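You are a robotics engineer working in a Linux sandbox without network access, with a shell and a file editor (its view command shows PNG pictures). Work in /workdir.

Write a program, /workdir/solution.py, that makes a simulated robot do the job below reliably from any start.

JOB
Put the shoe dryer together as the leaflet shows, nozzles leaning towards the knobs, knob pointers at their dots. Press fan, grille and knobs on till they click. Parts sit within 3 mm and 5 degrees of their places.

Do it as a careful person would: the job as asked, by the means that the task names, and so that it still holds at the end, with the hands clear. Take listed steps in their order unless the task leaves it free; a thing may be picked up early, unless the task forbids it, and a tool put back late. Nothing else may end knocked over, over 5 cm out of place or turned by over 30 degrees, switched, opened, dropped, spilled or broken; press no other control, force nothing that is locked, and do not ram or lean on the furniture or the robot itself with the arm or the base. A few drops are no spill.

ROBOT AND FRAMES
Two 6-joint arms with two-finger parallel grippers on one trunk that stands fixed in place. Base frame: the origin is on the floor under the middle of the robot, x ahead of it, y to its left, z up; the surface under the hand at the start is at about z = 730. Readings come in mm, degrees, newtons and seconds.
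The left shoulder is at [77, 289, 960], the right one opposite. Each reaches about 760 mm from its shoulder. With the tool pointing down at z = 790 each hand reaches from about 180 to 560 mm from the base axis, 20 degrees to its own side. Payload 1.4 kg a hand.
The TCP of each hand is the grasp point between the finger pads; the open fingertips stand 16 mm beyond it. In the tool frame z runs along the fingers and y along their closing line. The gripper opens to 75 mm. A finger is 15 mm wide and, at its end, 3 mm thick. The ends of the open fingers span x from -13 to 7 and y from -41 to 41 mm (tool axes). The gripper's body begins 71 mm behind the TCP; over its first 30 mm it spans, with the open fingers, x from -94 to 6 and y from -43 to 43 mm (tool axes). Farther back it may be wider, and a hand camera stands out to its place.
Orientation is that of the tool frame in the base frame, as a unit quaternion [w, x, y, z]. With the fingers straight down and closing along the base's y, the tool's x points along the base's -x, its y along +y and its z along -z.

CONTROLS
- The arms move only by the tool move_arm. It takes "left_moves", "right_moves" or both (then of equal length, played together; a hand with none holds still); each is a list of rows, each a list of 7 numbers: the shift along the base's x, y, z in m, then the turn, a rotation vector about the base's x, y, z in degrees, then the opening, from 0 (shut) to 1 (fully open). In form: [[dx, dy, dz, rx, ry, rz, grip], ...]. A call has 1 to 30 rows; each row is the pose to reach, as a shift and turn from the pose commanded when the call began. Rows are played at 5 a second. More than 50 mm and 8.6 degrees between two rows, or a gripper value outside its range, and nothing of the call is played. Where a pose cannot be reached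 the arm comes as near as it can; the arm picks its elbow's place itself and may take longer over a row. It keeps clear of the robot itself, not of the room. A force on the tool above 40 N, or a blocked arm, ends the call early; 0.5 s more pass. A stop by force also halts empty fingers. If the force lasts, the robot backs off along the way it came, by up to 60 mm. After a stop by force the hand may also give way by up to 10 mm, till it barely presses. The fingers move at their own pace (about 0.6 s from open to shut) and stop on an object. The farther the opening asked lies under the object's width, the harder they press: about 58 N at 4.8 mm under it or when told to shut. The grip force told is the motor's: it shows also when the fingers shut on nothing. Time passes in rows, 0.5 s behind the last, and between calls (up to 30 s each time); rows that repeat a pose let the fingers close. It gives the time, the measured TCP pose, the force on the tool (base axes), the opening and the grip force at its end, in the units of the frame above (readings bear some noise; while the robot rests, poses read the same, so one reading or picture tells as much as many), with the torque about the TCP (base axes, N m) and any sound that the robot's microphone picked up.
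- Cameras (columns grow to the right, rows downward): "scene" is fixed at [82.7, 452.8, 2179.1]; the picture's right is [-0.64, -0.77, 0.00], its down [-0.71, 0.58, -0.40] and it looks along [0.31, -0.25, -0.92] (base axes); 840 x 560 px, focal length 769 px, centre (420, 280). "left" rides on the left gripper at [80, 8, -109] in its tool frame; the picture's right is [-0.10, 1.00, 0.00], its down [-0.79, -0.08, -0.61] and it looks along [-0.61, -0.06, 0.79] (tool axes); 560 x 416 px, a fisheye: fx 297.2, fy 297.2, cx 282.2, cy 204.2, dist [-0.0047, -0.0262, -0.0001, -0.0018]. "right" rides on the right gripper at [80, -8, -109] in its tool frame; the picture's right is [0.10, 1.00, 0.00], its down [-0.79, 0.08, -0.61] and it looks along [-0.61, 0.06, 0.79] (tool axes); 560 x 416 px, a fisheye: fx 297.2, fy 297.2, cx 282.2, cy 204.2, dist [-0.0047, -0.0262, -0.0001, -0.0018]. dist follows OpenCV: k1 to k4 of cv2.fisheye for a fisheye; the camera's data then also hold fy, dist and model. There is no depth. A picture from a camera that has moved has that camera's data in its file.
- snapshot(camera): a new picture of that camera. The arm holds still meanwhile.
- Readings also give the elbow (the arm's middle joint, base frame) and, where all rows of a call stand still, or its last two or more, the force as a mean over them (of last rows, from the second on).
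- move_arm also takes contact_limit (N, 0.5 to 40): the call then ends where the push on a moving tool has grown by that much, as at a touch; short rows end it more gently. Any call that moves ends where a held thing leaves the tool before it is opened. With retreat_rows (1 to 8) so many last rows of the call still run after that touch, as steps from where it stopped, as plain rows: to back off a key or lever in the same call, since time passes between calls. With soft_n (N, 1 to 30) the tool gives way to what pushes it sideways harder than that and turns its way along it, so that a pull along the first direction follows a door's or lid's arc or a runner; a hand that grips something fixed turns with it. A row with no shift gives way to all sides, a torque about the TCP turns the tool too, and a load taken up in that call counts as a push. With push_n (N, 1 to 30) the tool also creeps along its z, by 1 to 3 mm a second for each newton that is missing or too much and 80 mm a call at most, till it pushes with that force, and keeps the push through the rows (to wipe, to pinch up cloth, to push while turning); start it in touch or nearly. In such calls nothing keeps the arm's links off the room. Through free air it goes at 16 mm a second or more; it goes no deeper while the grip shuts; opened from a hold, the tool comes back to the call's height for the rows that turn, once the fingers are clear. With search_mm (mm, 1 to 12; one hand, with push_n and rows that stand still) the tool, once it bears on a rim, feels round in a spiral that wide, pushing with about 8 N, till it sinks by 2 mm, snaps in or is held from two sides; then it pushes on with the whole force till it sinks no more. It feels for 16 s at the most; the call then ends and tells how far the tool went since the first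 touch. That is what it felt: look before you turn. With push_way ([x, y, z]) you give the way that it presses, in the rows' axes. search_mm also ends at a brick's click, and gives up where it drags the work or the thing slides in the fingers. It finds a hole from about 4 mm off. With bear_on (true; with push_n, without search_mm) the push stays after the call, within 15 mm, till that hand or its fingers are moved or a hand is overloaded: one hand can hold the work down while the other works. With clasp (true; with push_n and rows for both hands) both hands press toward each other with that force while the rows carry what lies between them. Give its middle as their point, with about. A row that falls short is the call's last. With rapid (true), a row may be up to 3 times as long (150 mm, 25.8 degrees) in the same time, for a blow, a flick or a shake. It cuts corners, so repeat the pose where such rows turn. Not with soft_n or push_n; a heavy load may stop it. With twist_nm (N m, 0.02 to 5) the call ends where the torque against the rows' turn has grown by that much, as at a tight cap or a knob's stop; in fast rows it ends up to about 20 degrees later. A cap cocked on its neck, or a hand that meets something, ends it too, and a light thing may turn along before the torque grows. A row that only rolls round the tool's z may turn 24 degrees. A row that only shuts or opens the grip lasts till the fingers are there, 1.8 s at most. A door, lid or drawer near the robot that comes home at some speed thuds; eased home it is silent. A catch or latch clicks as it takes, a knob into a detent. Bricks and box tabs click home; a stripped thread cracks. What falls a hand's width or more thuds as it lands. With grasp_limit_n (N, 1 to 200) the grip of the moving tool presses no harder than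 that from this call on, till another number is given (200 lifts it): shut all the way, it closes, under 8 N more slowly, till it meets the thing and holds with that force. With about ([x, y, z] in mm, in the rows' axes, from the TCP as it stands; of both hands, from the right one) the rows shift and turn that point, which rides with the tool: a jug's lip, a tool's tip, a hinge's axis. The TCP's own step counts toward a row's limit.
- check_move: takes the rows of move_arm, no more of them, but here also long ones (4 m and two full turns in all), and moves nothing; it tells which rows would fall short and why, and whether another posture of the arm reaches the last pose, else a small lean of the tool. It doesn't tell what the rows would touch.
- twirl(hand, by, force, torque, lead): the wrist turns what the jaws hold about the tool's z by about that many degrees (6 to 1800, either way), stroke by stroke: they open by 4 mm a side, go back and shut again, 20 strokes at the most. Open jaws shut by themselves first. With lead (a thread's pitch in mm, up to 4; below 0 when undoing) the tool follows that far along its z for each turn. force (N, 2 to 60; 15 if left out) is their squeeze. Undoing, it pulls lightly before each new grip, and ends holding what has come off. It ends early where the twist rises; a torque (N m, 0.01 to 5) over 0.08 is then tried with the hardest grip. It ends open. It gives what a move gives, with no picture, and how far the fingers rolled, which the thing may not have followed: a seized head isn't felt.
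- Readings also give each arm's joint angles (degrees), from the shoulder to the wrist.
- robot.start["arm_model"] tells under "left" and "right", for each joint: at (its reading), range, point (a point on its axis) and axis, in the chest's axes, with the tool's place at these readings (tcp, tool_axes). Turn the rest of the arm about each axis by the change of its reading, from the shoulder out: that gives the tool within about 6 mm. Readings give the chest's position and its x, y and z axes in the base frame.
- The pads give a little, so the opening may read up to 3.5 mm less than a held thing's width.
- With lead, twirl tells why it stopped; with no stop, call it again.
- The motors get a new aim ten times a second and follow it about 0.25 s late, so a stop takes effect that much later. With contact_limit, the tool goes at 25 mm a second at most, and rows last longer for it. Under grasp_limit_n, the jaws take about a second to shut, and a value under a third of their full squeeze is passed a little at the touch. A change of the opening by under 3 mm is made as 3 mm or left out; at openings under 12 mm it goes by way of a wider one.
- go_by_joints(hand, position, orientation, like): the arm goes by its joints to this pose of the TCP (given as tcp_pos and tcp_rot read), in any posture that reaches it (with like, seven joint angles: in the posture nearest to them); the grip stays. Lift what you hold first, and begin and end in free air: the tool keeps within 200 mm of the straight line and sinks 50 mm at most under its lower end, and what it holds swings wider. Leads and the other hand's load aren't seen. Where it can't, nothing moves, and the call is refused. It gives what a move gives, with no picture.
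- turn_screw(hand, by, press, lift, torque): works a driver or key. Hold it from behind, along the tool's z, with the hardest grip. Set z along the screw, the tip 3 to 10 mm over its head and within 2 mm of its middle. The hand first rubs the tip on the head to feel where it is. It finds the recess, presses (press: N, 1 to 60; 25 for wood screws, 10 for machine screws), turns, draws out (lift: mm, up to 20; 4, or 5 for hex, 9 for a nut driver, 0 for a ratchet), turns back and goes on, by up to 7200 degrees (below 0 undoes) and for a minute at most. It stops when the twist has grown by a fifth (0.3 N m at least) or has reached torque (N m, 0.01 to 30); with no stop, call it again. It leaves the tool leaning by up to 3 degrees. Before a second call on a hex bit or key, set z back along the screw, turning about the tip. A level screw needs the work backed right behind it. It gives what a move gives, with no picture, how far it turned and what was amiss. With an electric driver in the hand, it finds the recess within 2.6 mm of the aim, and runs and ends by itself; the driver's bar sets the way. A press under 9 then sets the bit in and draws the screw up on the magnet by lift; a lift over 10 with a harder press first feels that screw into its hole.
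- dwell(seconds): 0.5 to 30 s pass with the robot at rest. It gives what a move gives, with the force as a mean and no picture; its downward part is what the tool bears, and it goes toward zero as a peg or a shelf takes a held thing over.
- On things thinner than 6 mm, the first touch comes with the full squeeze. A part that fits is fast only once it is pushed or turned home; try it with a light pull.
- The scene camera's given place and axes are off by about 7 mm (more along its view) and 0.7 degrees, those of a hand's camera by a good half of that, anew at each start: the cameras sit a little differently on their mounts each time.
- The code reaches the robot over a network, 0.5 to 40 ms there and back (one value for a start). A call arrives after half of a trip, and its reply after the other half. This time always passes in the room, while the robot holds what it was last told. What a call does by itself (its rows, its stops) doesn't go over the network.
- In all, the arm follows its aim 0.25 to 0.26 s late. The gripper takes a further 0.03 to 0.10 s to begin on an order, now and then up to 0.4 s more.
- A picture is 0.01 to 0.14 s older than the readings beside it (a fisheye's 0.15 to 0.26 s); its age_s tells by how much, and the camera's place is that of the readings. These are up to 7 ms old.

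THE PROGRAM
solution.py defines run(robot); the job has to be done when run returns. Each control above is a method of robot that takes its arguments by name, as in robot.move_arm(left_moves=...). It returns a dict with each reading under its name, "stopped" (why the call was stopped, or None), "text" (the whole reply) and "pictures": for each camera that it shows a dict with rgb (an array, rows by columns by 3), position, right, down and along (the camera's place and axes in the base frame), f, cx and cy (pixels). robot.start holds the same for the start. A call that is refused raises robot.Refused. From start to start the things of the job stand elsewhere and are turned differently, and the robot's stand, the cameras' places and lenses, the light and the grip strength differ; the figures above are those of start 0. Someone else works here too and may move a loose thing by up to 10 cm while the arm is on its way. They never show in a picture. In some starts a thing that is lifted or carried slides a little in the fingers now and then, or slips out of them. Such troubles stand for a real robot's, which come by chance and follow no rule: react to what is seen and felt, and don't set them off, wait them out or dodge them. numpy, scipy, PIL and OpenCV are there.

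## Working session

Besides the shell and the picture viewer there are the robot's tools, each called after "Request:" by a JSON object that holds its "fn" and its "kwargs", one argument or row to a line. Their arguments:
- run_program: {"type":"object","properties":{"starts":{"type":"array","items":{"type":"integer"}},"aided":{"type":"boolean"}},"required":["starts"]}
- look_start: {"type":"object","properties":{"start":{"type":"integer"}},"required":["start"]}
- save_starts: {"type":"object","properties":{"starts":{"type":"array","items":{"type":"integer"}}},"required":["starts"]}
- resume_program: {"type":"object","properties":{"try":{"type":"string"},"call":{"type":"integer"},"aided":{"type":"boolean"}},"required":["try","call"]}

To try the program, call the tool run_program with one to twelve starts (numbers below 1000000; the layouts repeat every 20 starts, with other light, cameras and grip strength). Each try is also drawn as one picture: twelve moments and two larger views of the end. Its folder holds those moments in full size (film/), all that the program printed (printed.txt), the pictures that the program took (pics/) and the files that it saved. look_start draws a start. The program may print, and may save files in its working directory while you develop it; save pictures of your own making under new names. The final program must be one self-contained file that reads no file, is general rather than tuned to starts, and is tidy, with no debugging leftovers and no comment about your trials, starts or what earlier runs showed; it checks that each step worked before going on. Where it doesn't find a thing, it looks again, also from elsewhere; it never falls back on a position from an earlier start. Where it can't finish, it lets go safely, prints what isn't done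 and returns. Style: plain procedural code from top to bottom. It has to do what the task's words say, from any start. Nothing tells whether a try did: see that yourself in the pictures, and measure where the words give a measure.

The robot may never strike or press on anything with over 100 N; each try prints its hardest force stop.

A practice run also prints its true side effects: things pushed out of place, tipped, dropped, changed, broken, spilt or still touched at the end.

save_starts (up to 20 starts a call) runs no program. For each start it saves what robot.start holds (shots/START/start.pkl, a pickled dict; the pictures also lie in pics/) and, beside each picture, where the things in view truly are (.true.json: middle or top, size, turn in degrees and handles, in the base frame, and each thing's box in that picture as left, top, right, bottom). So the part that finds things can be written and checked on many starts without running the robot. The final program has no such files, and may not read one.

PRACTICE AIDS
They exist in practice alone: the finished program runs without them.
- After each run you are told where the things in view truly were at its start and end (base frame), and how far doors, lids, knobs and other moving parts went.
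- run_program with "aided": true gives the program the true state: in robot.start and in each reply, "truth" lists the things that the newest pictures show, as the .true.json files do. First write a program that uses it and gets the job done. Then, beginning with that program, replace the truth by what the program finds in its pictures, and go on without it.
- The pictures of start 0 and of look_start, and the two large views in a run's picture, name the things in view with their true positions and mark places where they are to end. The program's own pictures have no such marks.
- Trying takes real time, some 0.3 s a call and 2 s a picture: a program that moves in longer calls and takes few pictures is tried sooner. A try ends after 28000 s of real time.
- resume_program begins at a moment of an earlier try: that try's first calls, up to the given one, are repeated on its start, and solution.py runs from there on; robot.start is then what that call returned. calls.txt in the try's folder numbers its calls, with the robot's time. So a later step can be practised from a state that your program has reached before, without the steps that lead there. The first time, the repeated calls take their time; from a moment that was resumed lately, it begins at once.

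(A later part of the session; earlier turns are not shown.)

```bash
cd /workdir; cat src/m5_shapes.py src/m7_seeing.py
```

```text
# ---------------------------------------------------------------- the parts' shapes

GROUND_HUE, WHITE, UNSURE, GREY, TEAL, GREEN, YELLOW, ORANGE, RED, BLUE = range(10)
SPIGOT = 18
SPIGOT_SECTIONS = [(9.3, 13.2, 2, 0), (10.8, 14.7, 3, 3.2), (10.8, 14.7, 3, SPIGOT)]
# Sections of the nozzle: x and z of the middle, lean, half sizes, corner radius.
NOZZLE_SECTIONS = [(0, 18, 0, 13.7, 17.5, 4.4), (0, 32, 8, 13.7, 17.5, 5.5), (-1.9, 45.4, 19, 13, 18.1, 6),
                   (-8.3, 58.3, 31, 10.3, 20.1, 6.5), (-19.8, 70.3, 42, 7.5, 20.9, 6),
                   (-33, 79.7, 49, 4.6, 18, 4), (-42, 84.3, 55, 1.2, 9, 1)]


def ring(half_x, half_y, corner, z, count=16):
    angles = (np.arange(count) + 0.5) * 2 * np.pi / count
    out = np.stack([np.cos(angles), np.sin(angles)], 1)
    flat = np.sign(out) * [half_x - corner, half_y - corner] + out * corner / np.cos(np.pi / count)
    return np.column_stack([flat, np.full(count, z)])


def along_edges(starts, ends, *normals):
    """Rows of (point, tangent, normals...) every few mm along the edges."""
    rows = []
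    for start, end, *sides in zip(starts, ends, *normals):
        count = int(norm(end - start) / 3.5) + 1
        rows += [np.concatenate([start + (end - start) * (k + 0.5) / count, unit(end - start), *sides])
                 for k in range(count)]
    return np.array(rows)


def convex_edges(rings):
    """Rows of (point, tangent, the two faces' normals) on the outward edges of a skin over the rings."""
    rings = np.array(rings)
    rings = np.concatenate([0 * rings[:1] + rings[0].mean(0), rings, 0 * rings[:1] + rings[-1].mean(0)])
    ahead = np.roll(rings, -1, 1)
    faces = unit(np.cross(ahead[1:] - rings[:-1], rings[1:] - ahead[:-1]))
    edges = [(rings[1:-2], rings[2:-1], np.roll(faces, 1, 1)[1:-1], faces[1:-1]),
             (ahead[1:-1], rings[1:-1], faces[:-1], faces[1:])]
    rows = np.vstack([along_edges(*(column.reshape(-1, 3) for column in edge)) for edge in edges])
    return rows[np.sum(np.cross(rows[:, 6:9], rows[:, 9:]) * rows[:, 3:6], 1) > 0.01]


def box_creases(half_x, half_y, corner, bottom, top):
    """Rows of (point, tangent, lighter face's normal, darker face's normal) on a prism's edges, both ways."""
    middle, half = np.array([0, 0, (bottom + top) / 2]), np.array([half_x, half_y, (top - bottom) / 2])
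    normals = np.vstack([np.eye(3), -np.eye(3)])
    light, dark = np.transpose([(a, b) for a in normals for b in normals if a @ b == 0], (1, 0, 2))
    way = np.cross(dark, light)
    centres = middle + (light + dark) * (half - 0.3 * corner * np.abs(way[:, Z:]))
    return along_edges(centres - way * (half - corner), centres + way * (half - corner), light, dark)


def skin(rings):
    """Points about 2 mm apart on the faces between the rings."""
    points = []
    for low, high in zip(rings, rings[1:]):
        for line in np.linspace(low, high, int(norm(high - low, axis=1).max() / 2) + 2):
            loop = np.vstack([line, line[:1]])
            run = np.concatenate([[0], np.cumsum(norm(np.diff(loop, axis=0), axis=1))])
            points += zip(*(np.interp(np.arange(0, run[-1], 2), run, column) for column in loop.T))
    return np.array(points)


def new_shape(hue, rings, solids, marks=np.zeros((0, 12))):
    """Edges, solids and sample points of a part. marks: edges within the outline, as from box_creases."""
    edges = convex_edges(rings)
    outward = unit(edges[:, 6:9] + edges[:, 9:])
    picks = [0]
    while len(picks) < 56:
        picks.append(int(norm(edges[:, None, :3] - edges[picks, :3], axis=2).min(1).argmax()))
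    points = edges[picks, :3]
    return {'hue': hue, 'edges': edges, 'solids': solids, 'middle': points.mean(0), 'marks': marks, 'skin': skin(rings),
            'inside': points - 2.5 * outward[picks], 'outside': points + 9 * outward[picks],
            'spheres': np.column_stack([points - 2 * outward[picks], np.full(len(picks), 2.0)])}


def duct_shape(length):
    sections = SPIGOT_SECTIONS + [(13.9, 17.9, 4.4, SPIGOT), (13.9, 17.9, 4.4, length)]
    solids = [solid(0, 0, 10.8, 14.7, 0, SPIGOT, 3), solid(0, 0, 13.9, 17.9, SPIGOT, length, 4.4)]
    mouth, up = ring(11.15, 15.15, 3, length), np.tile([0, 0, 1], (16, 1))
    body, spigot = box_creases(13.9, 17.9, 4.4, SPIGOT, length), box_creases(10.3, 14.2, 3, 0, SPIGOT)
    creases = np.vstack([body, spigot[spigot[:, Z] == 0]])
    marks = np.vstack([along_edges(mouth, np.roll(mouth, -1, 0), up, up), creases[creases[:, 8] == 0]])
    return new_shape(GREY, [ring(*section) for section in sections], solids, marks)


def nozzle_shape():
    rings = [ring(*section) for section in SPIGOT_SECTIONS]
    rings += [carry(shift(x, 0, z) @ rot(Y, -lean), ring(*size, 0)) for x, z, lean, *size in NOZZLE_SECTIONS]
    solids = [solid(0, 0, 10.8, 14.7, 0, SPIGOT, 3)]
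    for low, high in zip(np.array(NOZZLE_SECTIONS), np.array(NOZZLE_SECTIONS)[1:]):
        (dx, dz), (x, z, _, half_x, half_y, corner) = (high - low)[:2], (low + high) / 2
        piece = solid(0, 0, half_x, half_y, -np.hypot(dx, dz) / 2, np.hypot(dx, dz) / 2, corner)
        solids += moved(shift(x, 0, z) @ rot(Y, np.degrees(np.arctan2(dx, dz))), [piece])
    return new_shape(TEAL, rings, solids)


def round_shape(hue, outline):
    """A turned part from its outline of (radius, z), two entries for each step."""
    steps = zip(outline[::2], outline[1::2])
    solids = [solid(0, 0, (r0 + r1) / 2, (r0 + r1) / 2, z0, z1, (r0 + r1) / 2) for (r0, z0), (r1, z1) in steps]
    return new_shape(hue, [ring(r, r, r, z, 32) for r, z in outline], solids)


KNOB_OUTLINE = [(13.3, 0), (11.15, 17.6)]
SHAPES = {
    'fan wheel': round_shape(ORANGE, [(30.3, 0), (30.3, 14), (7.75, 14), (7.75, 25)]),
    'dust filter': round_shape(YELLOW, [(38.1, 0), (38.1, 3.2), (7.6, 3.2), (7.6, 13.7)]),
    'grille': round_shape(GREY, [(38.2, 0), (38.2, 5.8), (42.9, 5.8), (42.9, 12.5), (10, 12.5), (10, 27)]),
    'cartridge': new_shape(GREEN, [ring(18, 6, 2.4, z) for z in (0, 44)], [solid(0, 0, 18, 6, 0, 44, 2.4)]),
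    'heat knob': round_shape(RED, KNOB_OUTLINE),
    'timer knob': round_shape(BLUE, KNOB_OUTLINE),
    'long duct': duct_shape(103),
    'short duct': duct_shape(78),
    'nozzle': nozzle_shape(),
}
for name, shape in SHAPES.items():
    shape['shades'] = {'long duct': (0.42, 9), 'short duct': (0, 0.42), 'grille': (0, 0.5)}.get(name, (0, 9))
COUNTS = {'cartridge': 2, 'long duct': 4, 'short duct': 2, 'nozzle': 4}


# ---------------------------------------------------------------- finding the parts

WOOD_TINT = np.array([1.19, 1, 0.74])
HUE_SECTORS = {TEAL: (160, 207, 0.36), GREEN: (213, 264, 0.45), YELLOW: (271, 287, 0.32), ORANGE: (300, 329, 0.58),
               RED: (330, 380, 0.35), BLUE: (95, 155, 0.22)}
MAT = solid(166, -172, 44, 203, TABLE, TABLE + 1)
LEAFLET_WIDTH, LEAFLET_HEIGHT, LEAFLET_LEAN = 420, 297, 27.5
CELL = 4.0
SURE_ENOUGH, BEYOND_DOUBT = 0.45, 0.72
WHOLE_TABLE = np.array([[-310, -590, TABLE - 3], [350, 610, 70]])


def corners_of(body):
    signs = np.array([[x, y, z] for x in (-1, 0, 1) for y in (-1, -0.5, 0, 0.5, 1) for z in (-1, 1)])
    return carry(body[0], signs * body[1])


def covered_by(view, solids):
    """Which pixels show one of the solids."""
    image = np.zeros(view['open'].shape, np.uint8)
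    for body in solids:
        fill_hull(image, project(view, corners_of(body)))
    return image > 0


def board_colours(view):
    points = np.array([[x, y, BOARD] for x in range(-190, 121, 15) for y in range(-380, 381, 15)])
    pixels = project(view, points[~hidden(view['pose'][:3, 3], points, FIXTURES, 3)])
    colours = sample(view['rgb'], pixels)
    return colours[(sample(view['open'], pixels) > 0.99) & (colours.max(1) < 240)]


def label_hues(view, tint, papers):
    """Give each pixel its hue class. On the base, the mat and the papers only dark grey counts as grey."""
    rgb = cv2.GaussianBlur(view['rgb'], (0, 0), 0.7) * (WOOD_TINT / tint).astype(np.float32) + 6
    redness, blueness = np.log(rgb[..., 0] / rgb[..., 1]), np.log(rgb[..., 2] / rgb[..., 1])
    strength, angle = np.hypot(redness, blueness), (np.degrees(np.arctan2(blueness, redness)) - 60) % 360 + 60
    warmth = 0.5 * redness - 0.85 * blueness
    neutral = (redness > -0.085) & (warmth < 0.17) & (strength < 0.25)
    ground = ~neutral & (strength < 0.45) & (view['open'] > 0)
    light = rgb[..., 1] / np.median(rgb[..., 1][ground] if ground.sum() > 500 else rgb[..., 1])
    hues = np.full(light.shape, GROUND_HUE, np.uint8)
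    hues[covered_by(view, FIXTURES[1:]) | ((light < 0.45) & (redness < 0)) | (view['rgb'][..., 0] > 245)] = UNSURE
    tinged = np.interp(light, [0.25, 0.35, 0.5, 0.7, 1], [0.47, 0.39, 0.27, 0.21, 0.17])
    hues[neutral | ((warmth < tinged) & (strength < tinged + 0.05) & (redness > -0.085))] = GREY
    hues[neutral & (light > 1.5)] = WHITE
    for surface, share in [([BASE], 0.35), ([MAT], 0.65), (papers, 0.7)]:
        area = covered_by(view, surface) & (hues == GREY)
        lit = covered_by(view, surface) & neutral & (view['open'] > 0)
        if lit.any():
            hues[area & (light > share * np.percentile(light[lit], 70))] = UNSURE
    for hue, (first, last, least) in HUE_SECTORS.items():
        hues[(angle > first) & (angle < last) & (strength > least)] = hue
    rims = cv2.morphologyEx((hues == YELLOW).astype(np.uint8), cv2.MORPH_CLOSE, np.ones((5, 5), np.uint8))
    for outline in cv2.findContours(rims, cv2.RETR_EXTERNAL, cv2.CHAIN_APPROX_SIMPLE)[0]:
        cv2.fillConvexPoly(rims, cv2.convexHull(outline), 1)
    hues[(rims > 0) & (hues <= GREY)] = YELLOW
    view['hues'], view['light'], view['pale'] = hues, light, (neutral & (light > 0.9)).astype(np.float32)


def hues_at(view, points, screens):
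    """The hue class that the view shows for each point, -1 where it doesn't show the point."""
    height, width = view['open'].shape
    column, row = np.clip(np.rint(project(view, points)), 0, [width - 1, height - 1]).astype(int).T
    hues = np.where(view['open'][row, column] > 0, view['hues'][row, column].astype(np.int8), -1)
    shown = np.flatnonzero(hues >= 0)
    hues[shown[hidden(view['pose'][:3, 3], points[shown], screens)]] = -1
    return hues


def count_votes(views, points, screens):
    """How many views show each hue class at each point."""
    votes = np.zeros((BLUE + 2, len(points)), np.uint8)
    for view in views:
        votes[hues_at(view, points, screens), np.arange(len(points))] += 1
    return votes[:-1]


def support(votes, hue):
    """From -1 to 1: how well the votes agree that there is a thing of this hue."""
    votes = votes.astype(np.float32)
    against = votes[GROUND_HUE] + votes[WHITE] + 0.15 * (votes[UNSURE:].sum(0) - votes[hue])
    return (votes[hue] - against) / (votes[hue] + against + 1)


def climb(score, poses, spreads, random, tries=120):
    """The best pose found by shaking the best of the given ones by ever smaller (6-number) spreads."""
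    for wobble in spreads:
        best = poses[np.argsort(-score(poses))[:6]]
        poses = best[random.integers(len(best), size=tries)]
        steps = random.normal(0, 1, (tries, 6)) * wobble
        poses[:, :3, :3] = Rotation.from_rotvec(steps[:, 3:], degrees=True).as_matrix() @ poses[:, :3, :3]
        poses[:, :3, 3] += steps[:, :3]
        poses = np.concatenate([best, poses])
    scores = score(poses)
    return poses[scores.argmax()], scores.max()


def find_leaflet(views, random):
    """Solids of the leaflet's card and its strut; none if no view shows it."""
    lean, half = rot(Y, LEAFLET_LEAN), LEAFLET_WIDTH / 2
    border = [(y, z, 0, out) for y in np.linspace(-half + 20, half - 20, 9) for z, out in ((0, -1), (LEAFLET_HEIGHT, 1))]
    border += [(side * half, z, side, 0) for side in (-1, 1) for z in np.linspace(15, LEAFLET_HEIGHT - 15, 8)]
    border = np.array(border)
    points = [carry(lean, np.column_stack([0 * border[:, 0], border[:, :2] + way * border[:, 2:]]))
              for way in (-5, -40, 5, 25)]
    points, signs = np.vstack(points), np.repeat([1, 1, -1, -1], len(border))

    def score(poses):
        total = np.zeros(len(poses))
        for view in views:
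            pixels = project(view, carry(poses, points))
            total += ((sample(view['pale'], pixels) - 0.5) * sample(view['open'], pixels)) @ signs
        return total

    x, y, yaw = np.mgrid[130:341:30, -450:481:30, -24:25:8].reshape(3, -1)
    pose, merit = climb(score, shift(x, y, TABLE) @ rot(Z, yaw), np.outer([12, 8, 5, 3, 2, 1], [1, 1, 0, 0, 0, 0.3]), random)
    card = moved(pose @ lean, [solid(2, 0, 3, half + 1, 0, LEAFLET_HEIGHT)])
    strut = moved(pose @ shift(x=181) @ rot(Y, -20), [solid(0, 0, 4, half - 5, 0, 215)])
    return card + strut if merit > 40 else []


def edge_evidence(view, shape, pose, reach, screens):
    """Find the shape's outline in a view: its points, their pixel offsets and slopes, and which were found."""
    eye = carry(inv(pose), view['pose'][:3, 3])
    edges, marks = shape['edges'], shape['marks']
    facing = [np.sum((eye - edges[:, :3]) * edges[:, k:k + 3], 1) for k in (6, 9)]
    outline = facing[0] * facing[1] < 0
    edges = edges[outline, :6] * np.where(facing[1][outline, None] > 0, [1, 1, 1, -1, -1, -1], 1)
    edges = edges[~hidden(eye, edges[:, :3], shape['solids'], -0.7)]
    if shape['hue'] == GREY:
        edges = edges[carry(pose, edges[:, :3])[:, Z] > TABLE + 6]
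    rays, light, dark = unit(eye - marks[:, :3]), marks[:, 6:9], marks[:, 9:]
    shaded = ((light - dark) @ pose[Z, :3] > 0.6) | np.all(light == dark, 1)
    marks = marks[shaded & (np.sum(rays * light, 1) > 0.3) & (np.sum(rays * dark, 1) > 0.3), :6]
    is_mark = np.repeat([False, True], [len(edges), len(marks)])
    points = carry(pose, np.vstack([edges, marks])[:, :3])
    pixels, normals, slopes = edge_geometry(view, points, np.vstack([edges, marks])[:, 3:] @ pose[:3, :3].T)
    shown = (sample(view['open'], pixels) > 0.99) & ~hidden(view['pose'][:3, 3], points, screens, 0.5)
    points, pixels, normals, slopes, is_mark = (a[shown] for a in (points, pixels, normals, slopes, is_mark))
    offsets = np.arange(-reach - 2.25, reach + 2.3, 0.5)
    line = pixels[:, None] + offsets[:, None] * normals[:, None]
    colours = sample(view['rgb'], line)
    column, row = np.moveaxis(np.clip(np.rint(line), 0, np.array(view['open'].shape[::-1]) - 1).astype(int), -1, 0)
    hues = view['hues'][row, column]
    own = uniform_filter1d((hues == shape['hue']) + 0.4 * (hues == UNSURE), 3, axis=1)
    step, middle = colours[:, 5:-2] - colours[:, 2:-5], (offsets[7:] + offsets[:-7]) / 2
    level = colours[:, 5:-2].mean(2) + colours[:, 2:-5].mean(2) + 40
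    tinting = norm(step - step.mean(2, keepdims=True), axis=2)
    contrast = np.where(is_mark[:, None], np.maximum(step.sum(2), 0) / 2, np.hypot(norm(step, axis=2), 2 * tinting))
    border = np.where(is_mark[:, None], 0.7 * own[:, :-7], own[:, :-7] * (1.25 - own[:, 7:]) + 0.05)
    found, merit = best_peak(contrast, middle, border * np.exp(-0.5 * (middle / reach) ** 2) / level)
    telling = np.where(is_mark, 1, 1 - 0.6 * own[:, -4:].mean(1))
    return points, found, slopes, merit > 0.03, np.maximum(telling, merit > 0.03)


def fit_shape(views, shape, pose, reaches, screens, prior=None):
    """Move the pose till the shape's outline lies on the pictures' edges; also gives information and fit."""
    pivot = shift(*shape['middle'])
    start = pose = pose @ pivot
    prior = spread(10, 15) if prior is None else prior
    for reach in reaches:
        evidence = [edge_evidence(view, shape, pose @ inv(pivot), reach, screens) for view in views]
        points, offsets, slopes, found, telling = (np.concatenate(column) for column in zip(*evidence))
        rows = motion_rows(points[found], slopes[found], pose[:3, 3])
        step, information = robust_step(rows, offsets[found], 0.25 + reach / 5, prior, gap(pose, start))
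        pose = nudge(pose, step)
    fit = np.sum(np.exp(-0.5 * ((offsets[found] - rows @ step) / 0.6) ** 2)) / (telling.sum() + 20)
    return pose @ inv(pivot), information, fit


def look_alikes(kind):
    """Moves that take a part into poses that look much the same."""
    middle = shift(*SHAPES[kind]['middle'])
    flips = [np.eye(4), rot(Y, 180)]
    if kind.endswith('duct'):
        flips += [rot(Z, 90), rot(Z, 90) @ rot(Y, 180)]
    elif kind == 'cartridge':
        flips = [np.eye(4), rot(Y, 90)]
    elif kind.endswith('knob'):
        flips += [rot(Z, yaw) @ rot(Y, 90) for yaw in (0, 90, 180, 270)]
    elif kind == 'nozzle':
        flips = [np.eye(4), rot(Y, -28) @ rot(X, 180) @ rot(Y, 28)]
    return [middle @ flip @ inv(middle) for flip in flips]


def showing(views, point):
    """The views that have the point in sight, nearest first."""
    near = sorted(views, key=lambda view: norm(view['pose'][:3, 3] - point))
    spots = point + 20 * np.vstack([np.eye(3), -np.eye(3)])
    return [view for view in near if np.sum(hues_at(view, spots, [BASE]) >= 0) > 2]


def solids_near(solids, point, radius):
    return [body for body in solids if distance_to(body, point) < radius]


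def wrong_shade(views, shape, pose):
    """How far the part's brightness lies outside of what its kind has; lying, a duct catches more light."""
    points = carry(pose, shape['inside'])
    lights = np.concatenate([sample(view['light'], project(view, points))[hues_at(view, points, []) == shape['hue']]
                             for view in views])
    light = np.median(lights) / (1 + 0.5 * norm(pose[:2, Z])) if len(lights) else 1
    return min(abs(np.log(light / np.clip(light, *shape['shades']))), 0.6)


def judge(views, kind, pose, screens, reaches=(5, 4, 3, 2, 1.5), prior=None):
    """Refine a guessed pose; gives a finding, with a quality from its outline, its hues and how it rests."""
    shape = SHAPES[kind]
    screens = solids_near(screens, pose[:3, 3], 260)
    pose, information, fit = fit_shape(views, shape, pose, reaches, screens, prior)
    points = carry(pose, np.vstack([shape['inside'], shape['outside']]))
    inside, outside = support(count_votes(views, points, screens), shape['hue']).reshape(2, -1)
    points = points[:len(inside)]
    heights = [distance_to(body, points).min() for body in GROUND + screens]
    misplaced = max(-min(heights[:2]), 0) + min(max(min(heights) - 6, 0), 10)
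    crowded = np.mean(np.min([distance_to(body, points) for body in GROUND + solids_near(screens, pose[:3, 3], 120)
                              if body[1][Z] != (HOLDER_TOP - BOARD) / 2], 0) < 0)
    quality = (fit + 0.5 * inside.mean() - 0.5 * np.maximum(outside, 0).mean() - 0.04 * misplaced
               - 1.5 * max(crowded - 0.25, 0) - wrong_shade(views, shape, pose))
    return {'kind': kind, 'pose': pose, 'information': information, 'fit': fit, 'quality': quality}


def settled(kind, pose):
    """The pose laid level on its nearest side and put down on the table or the board."""
    middle = pose @ shift(*SHAPES[kind]['middle'])
    axis = middle[:3, np.abs(middle[Z, :3]).argmax()]
    axis = axis * np.sign(axis[Z])
    middle = nudge(middle, np.concatenate([[0, 0, 0], unit(np.cross(axis, UP)) * angle_between(axis, UP)]))
    pose = middle @ shift(*-SHAPES[kind]['middle'])
    points = carry(pose, SHAPES[kind]['edges'][:, :3])
    return shift(z=-min(distance_to(body, points + 100 * UP).min() - 100 for body in GROUND)) @ pose


def best_reading(views, guesses, screens, random):
    """The best finding near the guesses (kind, pose); while it is doubtful, its neighbours are tried too."""
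    findings = [judge(views, kind, pose @ flip, screens) for kind, pose in guesses for flip in look_alikes(kind)]
    for turn in range(24):
        best = max(findings, key=lambda finding: finding['quality'])
        if not 0.1 + 0.012 * turn < best['quality'] < 1 - 0.008 * turn:
            break
        kind = random.choice([best['kind']] + [kind for kind, _ in guesses if kind.endswith('duct')])
        middle = best['pose'] @ shift(*SHAPES[best['kind']]['middle'])
        middle = nudge(middle, random.normal(0, [2, 2, 2, 6, 6, 6]))
        if kind.endswith('duct'):
            middle = middle @ shift(z=random.choice([-12, 0, 12])) @ rot(Z, random.normal(0, 25))
        flips = look_alikes(kind)
        pose = middle @ shift(*-SHAPES[kind]['middle']) @ flips[turn % len(flips)]
        findings.append(judge(views, kind, settled(kind, pose) if turn // 4 % 2 == 0 else pose, screens))
    best = max(findings, key=lambda finding: finding['quality'])
    return judge(views, best['kind'], best['pose'], screens, (3, 2, 1.5))


def search_field(field, corner, kind, seed, random):
    """The pose near the seed at which a part of this kind best fills a grid of support values."""
    shape = SHAPES[kind]
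    points = np.vstack([shape['inside'], shape['outside'][::2]]) - shape['middle']
    weights = np.repeat([1, -0.7], [len(shape['inside']), len(points) - len(shape['inside'])]) / len(shape['inside'])

    def score(poses):
        cells = np.clip(((carry(poses, points) - corner) / CELL + 0.5).astype(int), 0, np.array(field.shape) - 1)
        return field[cells[..., X], cells[..., Y], cells[..., Z]] @ weights

    guesses = []
    for _ in range(3):
        poses = shift(*(seed + random.normal(0, 6, (1500, 3))).T)
        poses[:, :3, :3] = Rotation.random(len(poses), random_state=random).as_matrix()
        poses[:100, :3, :3] = rot(Z, random.uniform(0, 360, 100))[:, :3, :3]
        guesses.append(climb(score, poses, np.outer([8, 6, 5, 4, 3, 2, 1.5, 1], [1, 1, 1, 2, 2, 2]), random, 200))
    pose, merit = max(guesses, key=lambda guess: guess[1])
    return pose @ shift(*-shape['middle']), merit


def find_parts(views, wanted, region, known, random):
    """Findings, best first, of the wanted kinds {kind: count} in a box region, beside the known solids."""
    corner = region[0]
    grid = np.stack(np.meshgrid(*(np.arange(low, high, CELL) for low, high in region.T), indexing='ij'), -1)
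    floor = count_votes(views, grid[:, :, 0].reshape(-1, 3), [BASE]).reshape(-1, *grid.shape[:2])
    table = cv2.erode((floor[GROUND_HUE] > floor[GREY] + floor[WHITE]).astype(np.uint8), None)
    fill_hull(table, np.argwhere(table | (distance_to(GROUND[1], grid[:, :, 0]) < 0))[:, ::-1].copy())
    free = np.repeat(cv2.dilate(table, None, iterations=5)[..., None] > 0, grid.shape[2], 2)

    def clear_out(solids, margin):
        for body in solids:
            extent = (carry(body[0], body[1] * np.array(list(np.ndindex(2, 2, 2))) * 2 - body[1]) - corner) / CELL
            block = tuple(slice(max(int(a) - 2, 0), max(int(b) + 4, 0)) for a, b in zip(extent.min(0), extent.max(0)))
            free[block] &= distance_to(body, grid[block]) > margin

    free &= np.pad(np.ones(np.array(free.shape) - 2, bool), 1)
    clear_out([GROUND[1], BASE] + known, 0)
    votes = count_votes(views, grid[free], [BASE] + [body for body in known if norm(body[1]) > 150])
    counted, findings, screens = free.copy(), [], FIXTURES + known
    for hue in dict.fromkeys(SHAPES[kind]['hue'] for kind in wanted):
        kinds = [kind for kind in wanted if SHAPES[kind]['hue'] == hue]
        field = np.full(free.shape, -1, np.float32)
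        field[counted] = support(votes, hue)
        seeds = sum(weight * gaussian_filter(np.maximum(field, 0), width, mode='constant', truncate=2.5)
                    for weight, width in ((1.25, 1.6), (-1.25, 7)))
        for _ in range(2 * sum(wanted[kind] for kind in kinds) + 10):
            seed = grid[np.unravel_index(np.argmax(seeds * free), seeds.shape)]
            sure = [finding['kind'] for finding in findings if finding['quality'] > BEYOND_DOUBT]
            if np.max(seeds * free) < 0.2 or all(sure.count(kind) >= wanted[kind] for kind in kinds):
                break
            near = showing(views, seed)[:9]
            guesses = [(kind, search_field(np.where(free, field, -0.5), corner, kind, seed, random)[0]) for kind in kinds]
            best = best_reading(near, guesses, screens, random)
            if best['quality'] > SURE_ENOUGH:
                findings.append(best)
                screens = screens + moved(best['pose'], SHAPES[best['kind']]['solids'])
                clear_out(moved(best['pose'], SHAPES[best['kind']]['solids']), 2)
                for body in moved(best['pose'], SHAPES[best['kind']]['solids']):
                    near = np.nonzero(seeds > 0.15)
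                    seeds[near] *= distance_to(body, grid[near]) > 12
            near = np.nonzero(seeds > 0.15)
            seeds[near] *= norm(grid[near] - seed, axis=1) > 30
    return sorted(findings, key=lambda finding: -finding['quality'])
```

```bash
cd /workdir; cat src/m8_planning.py src/m9_handling.py
```

```text
# ---------------------------------------------------------------- ways to hold the parts

BACK_OFF, LIFT = 36, 32
TIP, TIP_HALF = 16, 5.8
PAD = shift(z=8)
ALL_ROUND = range(-180, 180, 5)
WELL_WALLS = [body for turn in range(0, 360, 45)
              for body in moved(shift(WELL_X) @ rot(Z, turn), [solid(WELL_RADIUS + 20, 0, 20, 30, BOARD, 0)])]


def grasps_at(seat, yaws, pitches, depths):
    """Tool poses about a seat on the part: the fingertips go so deep past it; pitch lowers the camera's side."""
    return [seat @ rot(Z, yaw) @ rot(Y, -pitch) @ DOWN @ shift(z=depth - TIP)
            for yaw in yaws for pitch in pitches for depth in depths]


def post_grasps(floor, top):
    """Grasps all round a post, with the fingertips just above the floor that it stands on."""
    poses = []
    for pitch in range(-45, 56, 5):
        tips = floor + 1 + TIP_HALF * abs(np.sin(np.radians(pitch)))
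        depth = (top - tips) / 2 / np.cos(np.radians(pitch))
        poses += grasps_at(shift(z=(top + tips) / 2), range(0, 360, 15), [pitch], [depth])
    return poses


def stem_grasps(seats, depths=(-3, 9)):
    return [pose for seat in seats for pose in grasps_at(seat, range(0, 360, 90), ALL_ROUND, depths)]


def finger_contact(points, grasp):
    """The openings to meet the points and to pass them, how wide the pads bear, and how far back they are clear."""
    x, y, z = carry(inv(grasp), points).T
    front, back, inner = (np.interp(-z, -FINGER_Z, sizes) for sizes in (FINGER_FRONT, FINGER_BACK, FINGER_INNER))
    outside = np.max([z - TIP, x - front, back - x], 0)
    halves, centres, spans = [], [], []
    for side in (1, -1):
        reach = np.where(outside < 0, side * y - inner, -99)
        patch = np.column_stack([x, z])[reach > reach.max() - 0.6]
        halves.append(reach.max())
        centres.append(patch.mean(0))
        spans.append(np.sqrt(patch.var(0).sum()))
    sound = min(halves) > 4 and np.ptp(halves) < 2 and norm(centres[0] - centres[1]) < 6 and centres[0][1] > -8
    between = outside < 0.5
    return sum(halves), 2 * np.abs(y[between]).max(initial=0) + 13, min(spans) * sound, TIP + 16 - z[between].min(initial=0)


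def grasp_table(kind, poses, symmetry):
    """Arrays of the sound grasps; those alike but for a turn that leaves the part the same are of one family."""
    shape, poses = SHAPES[kind], np.array(poses)
    turns = rot(Z, np.arange(0, 360, symmetry))[:, None] @ poses
    plain = turns[np.argmax(turns[..., :2, Y] @ [0.97, 0.11] + 0.01 * turns[..., :2, X] @ [0.9, 0.1], 0), np.arange(len(poses))]
    _, first, family = np.unique(np.round(plain.reshape(-1, 16), 2) + 0.0, axis=0, return_index=True, return_inverse=True)
    width, gape, span, back = np.array([finger_contact(shape['skin'], pose) for pose in poses[first]])[family].T
    keep = (span > 1.5) & (gape < 62) & (sphere_clearance(poses, HAND_SPHERES, shape['solids']) > 4)
    steepness = angle_between(poses[:, :3, Z], -UP)
    return {'poses': poses[keep], 'width': width[keep], 'gape': np.ceil(gape[keep] / 3) * 3, 'family': family[keep],
            'back': np.maximum(back[keep], BACK_OFF), 'cost': np.maximum(np.log(6.5 / span[keep]), 0) + back[keep] / 150, 'slant': steepness[keep] / 90}


def all_grasps():
    seats = {kind: [shift(z=z) for z in (8, *np.linspace(31, length - 10, count))]
             for kind, length, count in (('long duct', 103, 5), ('short duct', 78, 4))}
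    seats['nozzle'] = [shift(z=8), shift(z=29)] + [shift(x, 0, z) @ rot(Y, -lean) for x, z, lean, *_ in NOZZLE_SECTIONS[2:5]]
    knob = grasps_at(shift(z=10), range(0, 360, 15), range(-140, 141, 10), (3.5, 6.5))
    poses = {'fan wheel': (post_grasps(14, 25), 15), 'dust filter': (post_grasps(3.2, 13.7), 15),
             'grille': (post_grasps(12.5, 27), 15), 'heat knob': (knob, 360), 'timer knob': (knob, 360),
             'cartridge': (stem_grasps([shift(z=z) for z in (14, 27, 37)], (0, 3.5, 8)), 180),
             'long duct': (stem_grasps(seats['long duct']), 180), 'short duct': (stem_grasps(seats['short duct']), 180),
             'nozzle': (stem_grasps(seats['nozzle']), 360)}
    return {kind: grasp_table(kind, *entry) for kind, entry in poses.items()}


GRASPS = all_grasps()
SKEWS = [(np.hypot(1.5 * tilt, twist), PAD @ rot(X, tilt) @ rot(Z, twist) @ inv(PAD))
         for tilt in (0, -10, 10, -20, 20) for twist in (0, -14, 14, -28, 28)]


def gape_for(table, skew):
    return np.minimum(table['gape'] + 3 * (skew // 7), FULL_OPENING)


def grasp_costs(arm, kind, pose, solids, lift=LIFT, skew=SKEWS[0], among=True):
    """For each grasp of a part at this pose: how tight it is for the arm, from 0 up; infinite if it can't be made."""
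    table, own = GRASPS[kind], moved(pose, SHAPES[kind]['solids'])
    tools, gapes = pose @ table['poses'] @ skew[1], gape_for(table, skew[0])
    stations = np.stack([tools, tools @ shift(z=-table['back']), shift(z=lift) @ tools, tools @ shift(z=-table['back'] / 3)])
    use = np.flatnonzero((tools[:, Z, Z] < 0.3) & among)
    room = joint_room(arm, stations[:3, use]).min(0)
    use, ease = use[room > 2], (np.minimum(room[room > 2], 20) / 20) ** 0.5
    for station in stations[:3]:
        hand = arm_clearance(arm, joints_for(arm, station[use]), HAND_SPHERES, solids, 20)
        use, ease = use[hand > 2], np.minimum(ease, (np.abs(hand) / 20) ** 0.6)[hand > 2]
    if norm(pose[:2, 3] - [WELL_X, 0]) < 10:
        solids = [body for body in solids if body is not BASE] + WELL_WALLS
    for gape in np.unique(gapes[use]):
        fingers, alike = gripper_spheres(gape)[:-len(HAND_SPHERES)], gapes[use] == gape
        for station in stations:
            tips = sphere_clearance(station[use[alike]], fingers, solids + (own if skew[0] else []), 6)
            ease[alike] = np.minimum(ease[alike], (np.maximum(tips - 0.3, 0) / 5.7) ** 0.35)
            alike &= ease > 0
    costs = np.full(len(tools), np.inf)
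    costs[use[ease > 0]] = skew[0] / 25 - np.log(ease[ease > 0])
    return costs


def rough_costs(arm, kind, pose, among):
    """A quick lower bound of grasp_costs, from the arm's reach alone."""
    costs = np.full(len(among), np.inf)
    room = joint_room(arm, pose @ GRASPS[kind]['poses'][among])
    costs[among] = np.where(room > 2, -0.5 * np.log(np.clip(room, 2, 20) / 20), np.inf)
    return costs


# ---------------------------------------------------------------- the places

def place(pose, depth=0, clicks=False, cost=0.0, rest=None):
    """Where a part is put and how far it goes in there; rest is where it lies once it is let go."""
    return {'pose': pose, 'depth': depth, 'clicks': clicks, 'cost': cost, 'rest': pose if rest is None else rest}


def leaflet_steps():
    """The leaflet's steps in their order: a kind of part and its places."""
    rear, front = SOCKETS[:2], SOCKETS[2:]
    return [('fan wheel', [place(shift(WELL_X, 0, -38), 38, True)]),
            ('dust filter', [place(shift(WELL_X, 0, -10), 10)]),
            ('grille', [place(shift(WELL_X, 0, -5.8), 10, True)]),
            ('cartridge', [place(shift(*at, -28), 28) for at in SLOTS]),
            ('heat knob', [place(shift(*SHAFTS['heat knob'], 0.5), 10, True)]),
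            ('timer knob', [place(shift(*SHAFTS['timer knob'], 0.5), 10, True)]),
            ('long duct', [place(shift(*at, -SPIGOT), SPIGOT) for at in SOCKETS]),
            ('short duct', [place(shift(*at, 103 - 2 * SPIGOT), SPIGOT) for at in rear]),
            ('nozzle', [place(shift(*at, 181 - 3 * SPIGOT), SPIGOT) for at in rear]
             + [place(shift(*at, 103 - 2 * SPIGOT), SPIGOT) for at in front])]


def resting_ways(kind):
    """How a part may be set down on the board: its turn as it is let go, its turn at rest, and the cost."""
    upright, flat, on_edge = np.eye(4), rot(X, 90), rot(Y, 90)
    if kind.endswith('duct'):
        return [(upright, upright, 0.3), (flat, flat, 0.1), (on_edge, on_edge, 0)]
    if kind.endswith('knob'):
        turns = [rot(Z, yaw) for yaw in range(0, 360, 90)]
        return ([(upright, upright, 0)] + [(rot(Y, 35) @ turn, turn, 0.4) for turn in turns]
                + [(on_edge @ turn, on_edge @ turn, 0.8) for turn in turns])
    if kind == 'nozzle':
        return [(upright, upright, 0.7)] + [(turn, turn, 0.2) for turn in (rot(Y, -69), flat, rot(X, -90))]
    return [(upright, upright, 0.2)] + [(flat, flat, 0)] * (kind == 'cartridge')


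def set_down(kind, turn):
    """The pose of a part so turned, with its middle over the origin and its lowest point on the board."""
    points = carry(turn, SHAPES[kind]['skin'])
    return shift(*-(points.min(0) + points.max(0))[:2] / 2, BOARD - points[:, Z].min()) @ turn


def spare_places(kind, solids, random):
    """Places on the board and in its holders where a part can be put down to take a new grip."""
    x, y = np.mgrid[-165:100:15, -360:361:15].reshape(2, -1)
    spots = np.column_stack([x, y, 0 * x + BOARD + 10])
    room = np.min([distance_to(body, spots) for body in solids if not any(body is ground for ground in GROUND)], 0)
    room, chosen = np.minimum(room, 75) + random.random(len(room)), []
    while len(chosen) < 10 and room.max() > 28:
        chosen.append(spots[room.argmax()])
        room[norm(spots - chosen[-1], axis=1) < 70] = 0
    yaws = [0] if kind in ('fan wheel', 'dust filter', 'grille') else range(0, 360, 30)
    ways = [(set_down(kind, put), set_down(kind, rest), cost) for put, rest, cost in resting_ways(kind)]
    places = [place(at @ put, cost=cost, rest=at @ rest) for put, rest, cost in ways for x, y, _ in chosen
              for at in shift(x, y) @ rot(Z, np.array(yaws) + random.uniform(0, 30))]
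    if kind.endswith('duct') or kind == 'nozzle':
        places += [place(shift(*at, HOLDER_TOP - SPIGOT) @ rot(Z, yaw), SPIGOT, cost=0.2) for at in HOLDERS for yaw in (0, 180)]
    return places


# ---------------------------------------------------------------- planning the moves

def has_room(kind, spot, solids):
    """Whether a part can be lowered into a spare place without meeting anything."""
    poses = shift(z=np.array([spot['depth'] + 6.0, 40, 60])) @ spot['pose']
    return sphere_clearance(poses, SHAPES[kind]['spheres'], solids).min() > 4


def taking_costs(world, part, skews, solids):
    """For each arm and grasp: the cost of taking the part where it lies, and the skew that gives it."""
    table = GRASPS[part['kind']]
    costs = np.array([[grasp_costs(arm, part['kind'], part['pose'], solids[k], skew=skew) for skew in skews]
                      for k, arm in enumerate(world['arms'])])
    for k, tool in part.get('failed', []):
        away = gap(tool, part['pose'] @ table['poses'])
        costs[k] += 2.5 * np.exp(-(norm(away[:, :3], axis=1) / 25) ** 2 - (norm(away[:, 3:], axis=1) / 20) ** 2)
    return costs.min(1), costs.argmin(1)


def family_least(table, costs):
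    """For each grasp, the least of the costs (last axis) within its family."""
    least = np.full((table['family'].max() + 1,) + costs.shape[:-1], np.inf)
    np.minimum.at(least, table['family'], np.moveaxis(costs, -1, 0))
    return np.moveaxis(least[table['family']], 0, -1)


def cheapest_chain(table, taking, putting, finishing):
    """The cheapest chain of moves from station 0 to the goal, as its cost and (arm, grasp, station, grasp) of each.

    taking and putting hold costs by station, arm and grasp; the goal counts as station 0 of putting.
    """
    onward, layers = np.where(np.arange(len(taking)) == 0, 0, np.inf), []
    putting = np.concatenate([finishing[None], putting[1:]])
    for _ in range(4):
        ends = putting + onward[:, None, None]
        totals = taking + 1 + table['cost'] + family_least(table, ends.min(0))
        layers.append((ends, totals))
        onward = np.concatenate([[0], totals.min((1, 2))[1:]])
    station, chain = 0, []
    for ends, totals in layers[::-1]:
        arm, grasp = np.unravel_index(totals[station].argmin(), totals.shape[1:])
        kin = np.where(table['family'] == table['family'][grasp], ends[:, arm], np.inf)
        station, partner = np.unravel_index(kin.argmin(), kin.shape)
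        chain.append((arm, grasp, station, partner))
        if station == 0:
            break
    return layers[-1][1][0].min(), chain


def plan_moves(world, part, goal, thorough, extra=(), without=()):
    """The cost of getting a part to its goal, and the first move; thorough also tries skewed grasps and new grips.

    extra: solids that will be in the way by the time of the last move.
    """
    kind, arms, table = part['kind'], world['arms'], GRASPS[part['kind']]
    solids = [obstacles(world, arm, [part, *without]) for arm in arms]
    spots = [goal] + (spare_places(kind, solids[0] + list(extra), world['random']) if thorough else [])
    skews = SKEWS if thorough else SKEWS[:1]
    taking, putting = np.full((2, len(spots), len(arms), len(table['poses'])), np.inf, np.float32)
    taking[0], skew_of = taking_costs(world, part, skews, solids)
    finishing = np.array([grasp_costs(arm, kind, goal['pose'], solids[k], goal['depth'] + 20) + table['slant'] ** 2
                          for k, arm in enumerate(arms)])
    clear = {}
    for n, spot in list(enumerate(spots))[1:]:
        for costs, pose in ((putting, spot['pose']), (taking, spot['rest'])):
            key = np.round(pose[Z], 1).tobytes()
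            if key not in clear:
                clear[key] = sphere_clearance(shift(*-pose[:2, 3]) @ pose @ table['poses'], gripper_spheres(45), GROUND) > 0
            same = costs is taking and spot['rest'] is spot['pose']
            costs[n] = putting[n] if same else [rough_costs(arm, kind, pose, clear[key]) for arm in arms]
        putting[n] += spot['cost']
    checked = {0}
    while True:
        cost, chain = cheapest_chain(table, taking, putting, finishing)
        unchecked = {station for _, _, station, _ in chain} - checked
        if not np.isfinite(cost) or len(checked) > 120:
            return np.inf, None
        if not unchecked:
            break
        for n in unchecked:
            checked.add(n)
            for k, arm in enumerate(arms):
                for costs, pose, more in ((putting, spots[n]['pose'], []), (taking, spots[n]['rest'], list(extra))):
                    among = np.isfinite(costs[n, k]) & has_room(kind, spots[n], solids[k])
                    costs[n, k] = grasp_costs(arm, kind, pose, solids[k] + more, among=among)
            putting[n] += spots[n]['cost']
    k, grasp, station, partner = chain[0]
    turn = table['poses'][partner] @ inv(table['poses'][grasp])
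    return cost, {'part': part, 'arm': arms[k], 'grasp': grasp, 'skew': skews[skew_of[k, grasp]], 'last': station == 0,
                  'to': dict(spots[station], pose=spots[station]['pose'] @ turn, rest=spots[station]['rest'] @ turn),
                  'chain': [(k, g, spots[n]) for k, g, n, _ in chain], 'checked': len(checked),  # DBG
                  }
# ---------------------------------------------------------------- taking and putting

HOVER = 4
HOLDING = 1.0, 0.8, 1.0, 0.6, 0.8, 0.6


def note(*words):  # DBG
    pass  # DBG


def straight(world, arm, pose, step=12.0, go_on=False):
    """Move the tool along a straight line, so many mm a row."""
    start = arm['drift'] @ tool_pose(arm, arm['aim'] if go_on else arm['joints'])
    way = gap(start, pose)
    count = int(max(norm(way[:3]) / step, norm(way[3:]) / 3)) + 1
    shares = np.append(np.arange(1, count + 1) / count, 1)[-30:]
    path = joints_near(arm, np.array([nudge(start, way * share) for share in shares]))
    return np.isfinite(path).all() and play(world, arm, path, go_on)


def check_part(world, arm, part):
    """Look at a loose part and refine its pose. False if it is not where it was thought to be."""
    view = look(world, arm)
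    prior = inv(inv(part['information'] + spread(10, 15)) + inv(spread(1, 1.5)))
    finding = judge([view], part['kind'], part['pose'], FIXTURES + loose_solids(world, [part]), (4, 3, 2, 1.5), prior)
    note('check', view, part['kind'], finding['pose'], gap(part['pose'], finding['pose']), finding['fit'], finding['quality'])  # DBG
    if finding['quality'] < 0.1:
        return False
    part.update(pose=finding['pose'], information=finding['information'] + prior)
    return True


def check_load(world, arm):
    """Look at the part in the fingers and refine how it is held. False if it doesn't show there."""
    view, part = look(world, arm), arm['held']
    tool, shape = view['pose'] @ inv(arm['mount']), SHAPES[part['kind']]
    lever = np.eye(6)
    lever[:3, 3:] = np.radians(np.cross(np.eye(3), carry(arm['in hand'], shape['middle']) - PAD[:3, 3])).T
    lever = np.kron(np.eye(2), tool[:3, :3]) @ lever
    prior = inv(lever @ np.diag(np.square(HOLDING)) @ lever.T)
    pose, _, fit = fit_shape([view], shape, tool @ arm['in hand'], (5, 4, 3, 2, 1.5, 1.5), FIXTURES + loose_solids(world, [part]), prior)
    note('load', view, part['kind'], pose, gap(arm['in hand'], inv(tool) @ pose), fit, arm['drift'][:3, 3])  # DBG
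    if fit < 0.2:
        return False
    arm['in hand'], part['pose'] = inv(tool) @ pose, pose
    return True


def take(world, move):
    """Pick a part up. True if it is in the fingers."""
    arm, part, (skew, skewing) = move['arm'], move['part'], move['skew']
    table = GRASPS[part['kind']]
    grasp, width = table['poses'][move['grasp']], table['width'][move['grasp']]
    use_arm(world, arm)
    set_opening(world, arm, gape_for(table, skew)[move['grasp']])
    if not travel(world, arm, joints_for(arm, part['pose'] @ grasp @ skewing @ shift(z=-table['back'][move['grasp']]))):
        return False
    if not check_part(world, arm, part):
        return False
    tool = part['pose'] @ grasp @ skewing
    if not (straight(world, arm, tool @ shift(z=-9)) and settle(world, arm, tool, -tool[:3, Z], 0.8)):
        return False
    x, _, z, _, pitch, _ = gap(PAD, inv(tool_now(arm)) @ tool @ PAD)
    set_opening(world, arm, 0)
    note('shut', None, part['kind'], None, arm['width'], width, [x, z, pitch], arm['force'])  # DBG
    if abs(arm['width'] - width + 1.5) > 5:
        set_opening(world, arm, gape_for(table, skew)[move['grasp']])
        straight(world, arm, tool @ shift(z=-table['back'][move['grasp']]))
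        return False
    arm['held'], arm['in hand'] = part, PAD @ shift(x, 0, z) @ rot(Y, pitch) @ inv(PAD) @ inv(grasp)
    straight(world, arm, shift(z=LIFT) @ tool, 7)
    return check_load(world, arm)


def press(world, arm, forces, point):
    """Bear down on a point with these forces in turn, one row each, from where the arm stands unloaded."""
    path = [arm['unloaded'] + leaning(arm, arm['unloaded'], -force * UP, point) for force in forces]
    return play(world, arm, path, True)


def let_go(world, arm, gape, back=BACK_OFF):
    """Open the fingers and draw the hand back."""
    set_opening(world, arm, gape)
    arm['held'] = None
    return straight(world, arm, tool_now(arm) @ shift(z=-back), 9)


def height_of_load(arm):
    return (tool_now(arm) @ arm['in hand'])[Z, 3]


def put(world, move):
    """Bring the held part to its place and let it go there. True if it went all the way in."""
    arm, part, goal = move['arm'], move['part'], move['to']
    above = shift(z=goal['depth'] + HOVER) @ goal['pose']
    if not travel(world, arm, joints_for(arm, shift(z=16) @ above @ inv(arm['in hand']))):
        return False
    for _ in range(2):
        check_load(world, arm)
        settle(world, arm, above @ inv(arm['in hand']))
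    note('hover', None, part['kind'], None, gap(tool_now(arm) @ arm['in hand'], above), arm['force'])  # DBG
    for k, down in enumerate(np.arange(3, goal['depth'] + HOVER + 6, 3.)):  # DBG
        straight(world, arm, shift(z=-down) @ above @ inv(arm['in hand']), 3, True)  # DBG
        note('down', None, down - HOVER, None, gap(goal['pose'], tool_now(arm) @ arm['in hand']), arm['force'], world['heard'])  # DBG
        if arm['force'][Z] > 4:  # DBG
            break  # DBG
    arm['unloaded'] = arm['joints']
    point = (tool_now(arm) @ arm['in hand'])[:3, 3]
    for force in (5, 10, 15, 20, 25, 10, 0) if goal['depth'] else (0,):
        press(world, arm, [force - 2.5] + [force] * 3, point)
        arm['unloaded'] = joints_near(arm, shift(z=(tool_now(arm) @ arm['in hand'])[Z, 3] + 0.15 * force - point[Z]) @ arm['drift'] @ tool_pose(arm, arm['unloaded']))
        point[Z] = (tool_now(arm) @ arm['in hand'])[Z, 3] + 0.15 * force
        note('press', None, force, None, gap(goal['pose'], tool_now(arm) @ arm['in hand']), arm['force'], world['heard'])  # DBG
    part['pose'] = goal['rest']
    let_go(world, arm, gape_for(GRASPS[part['kind']], 0)[move['grasp']])
    part['information'] = spread(3, 3)
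    return check_part(world, arm, part)
```

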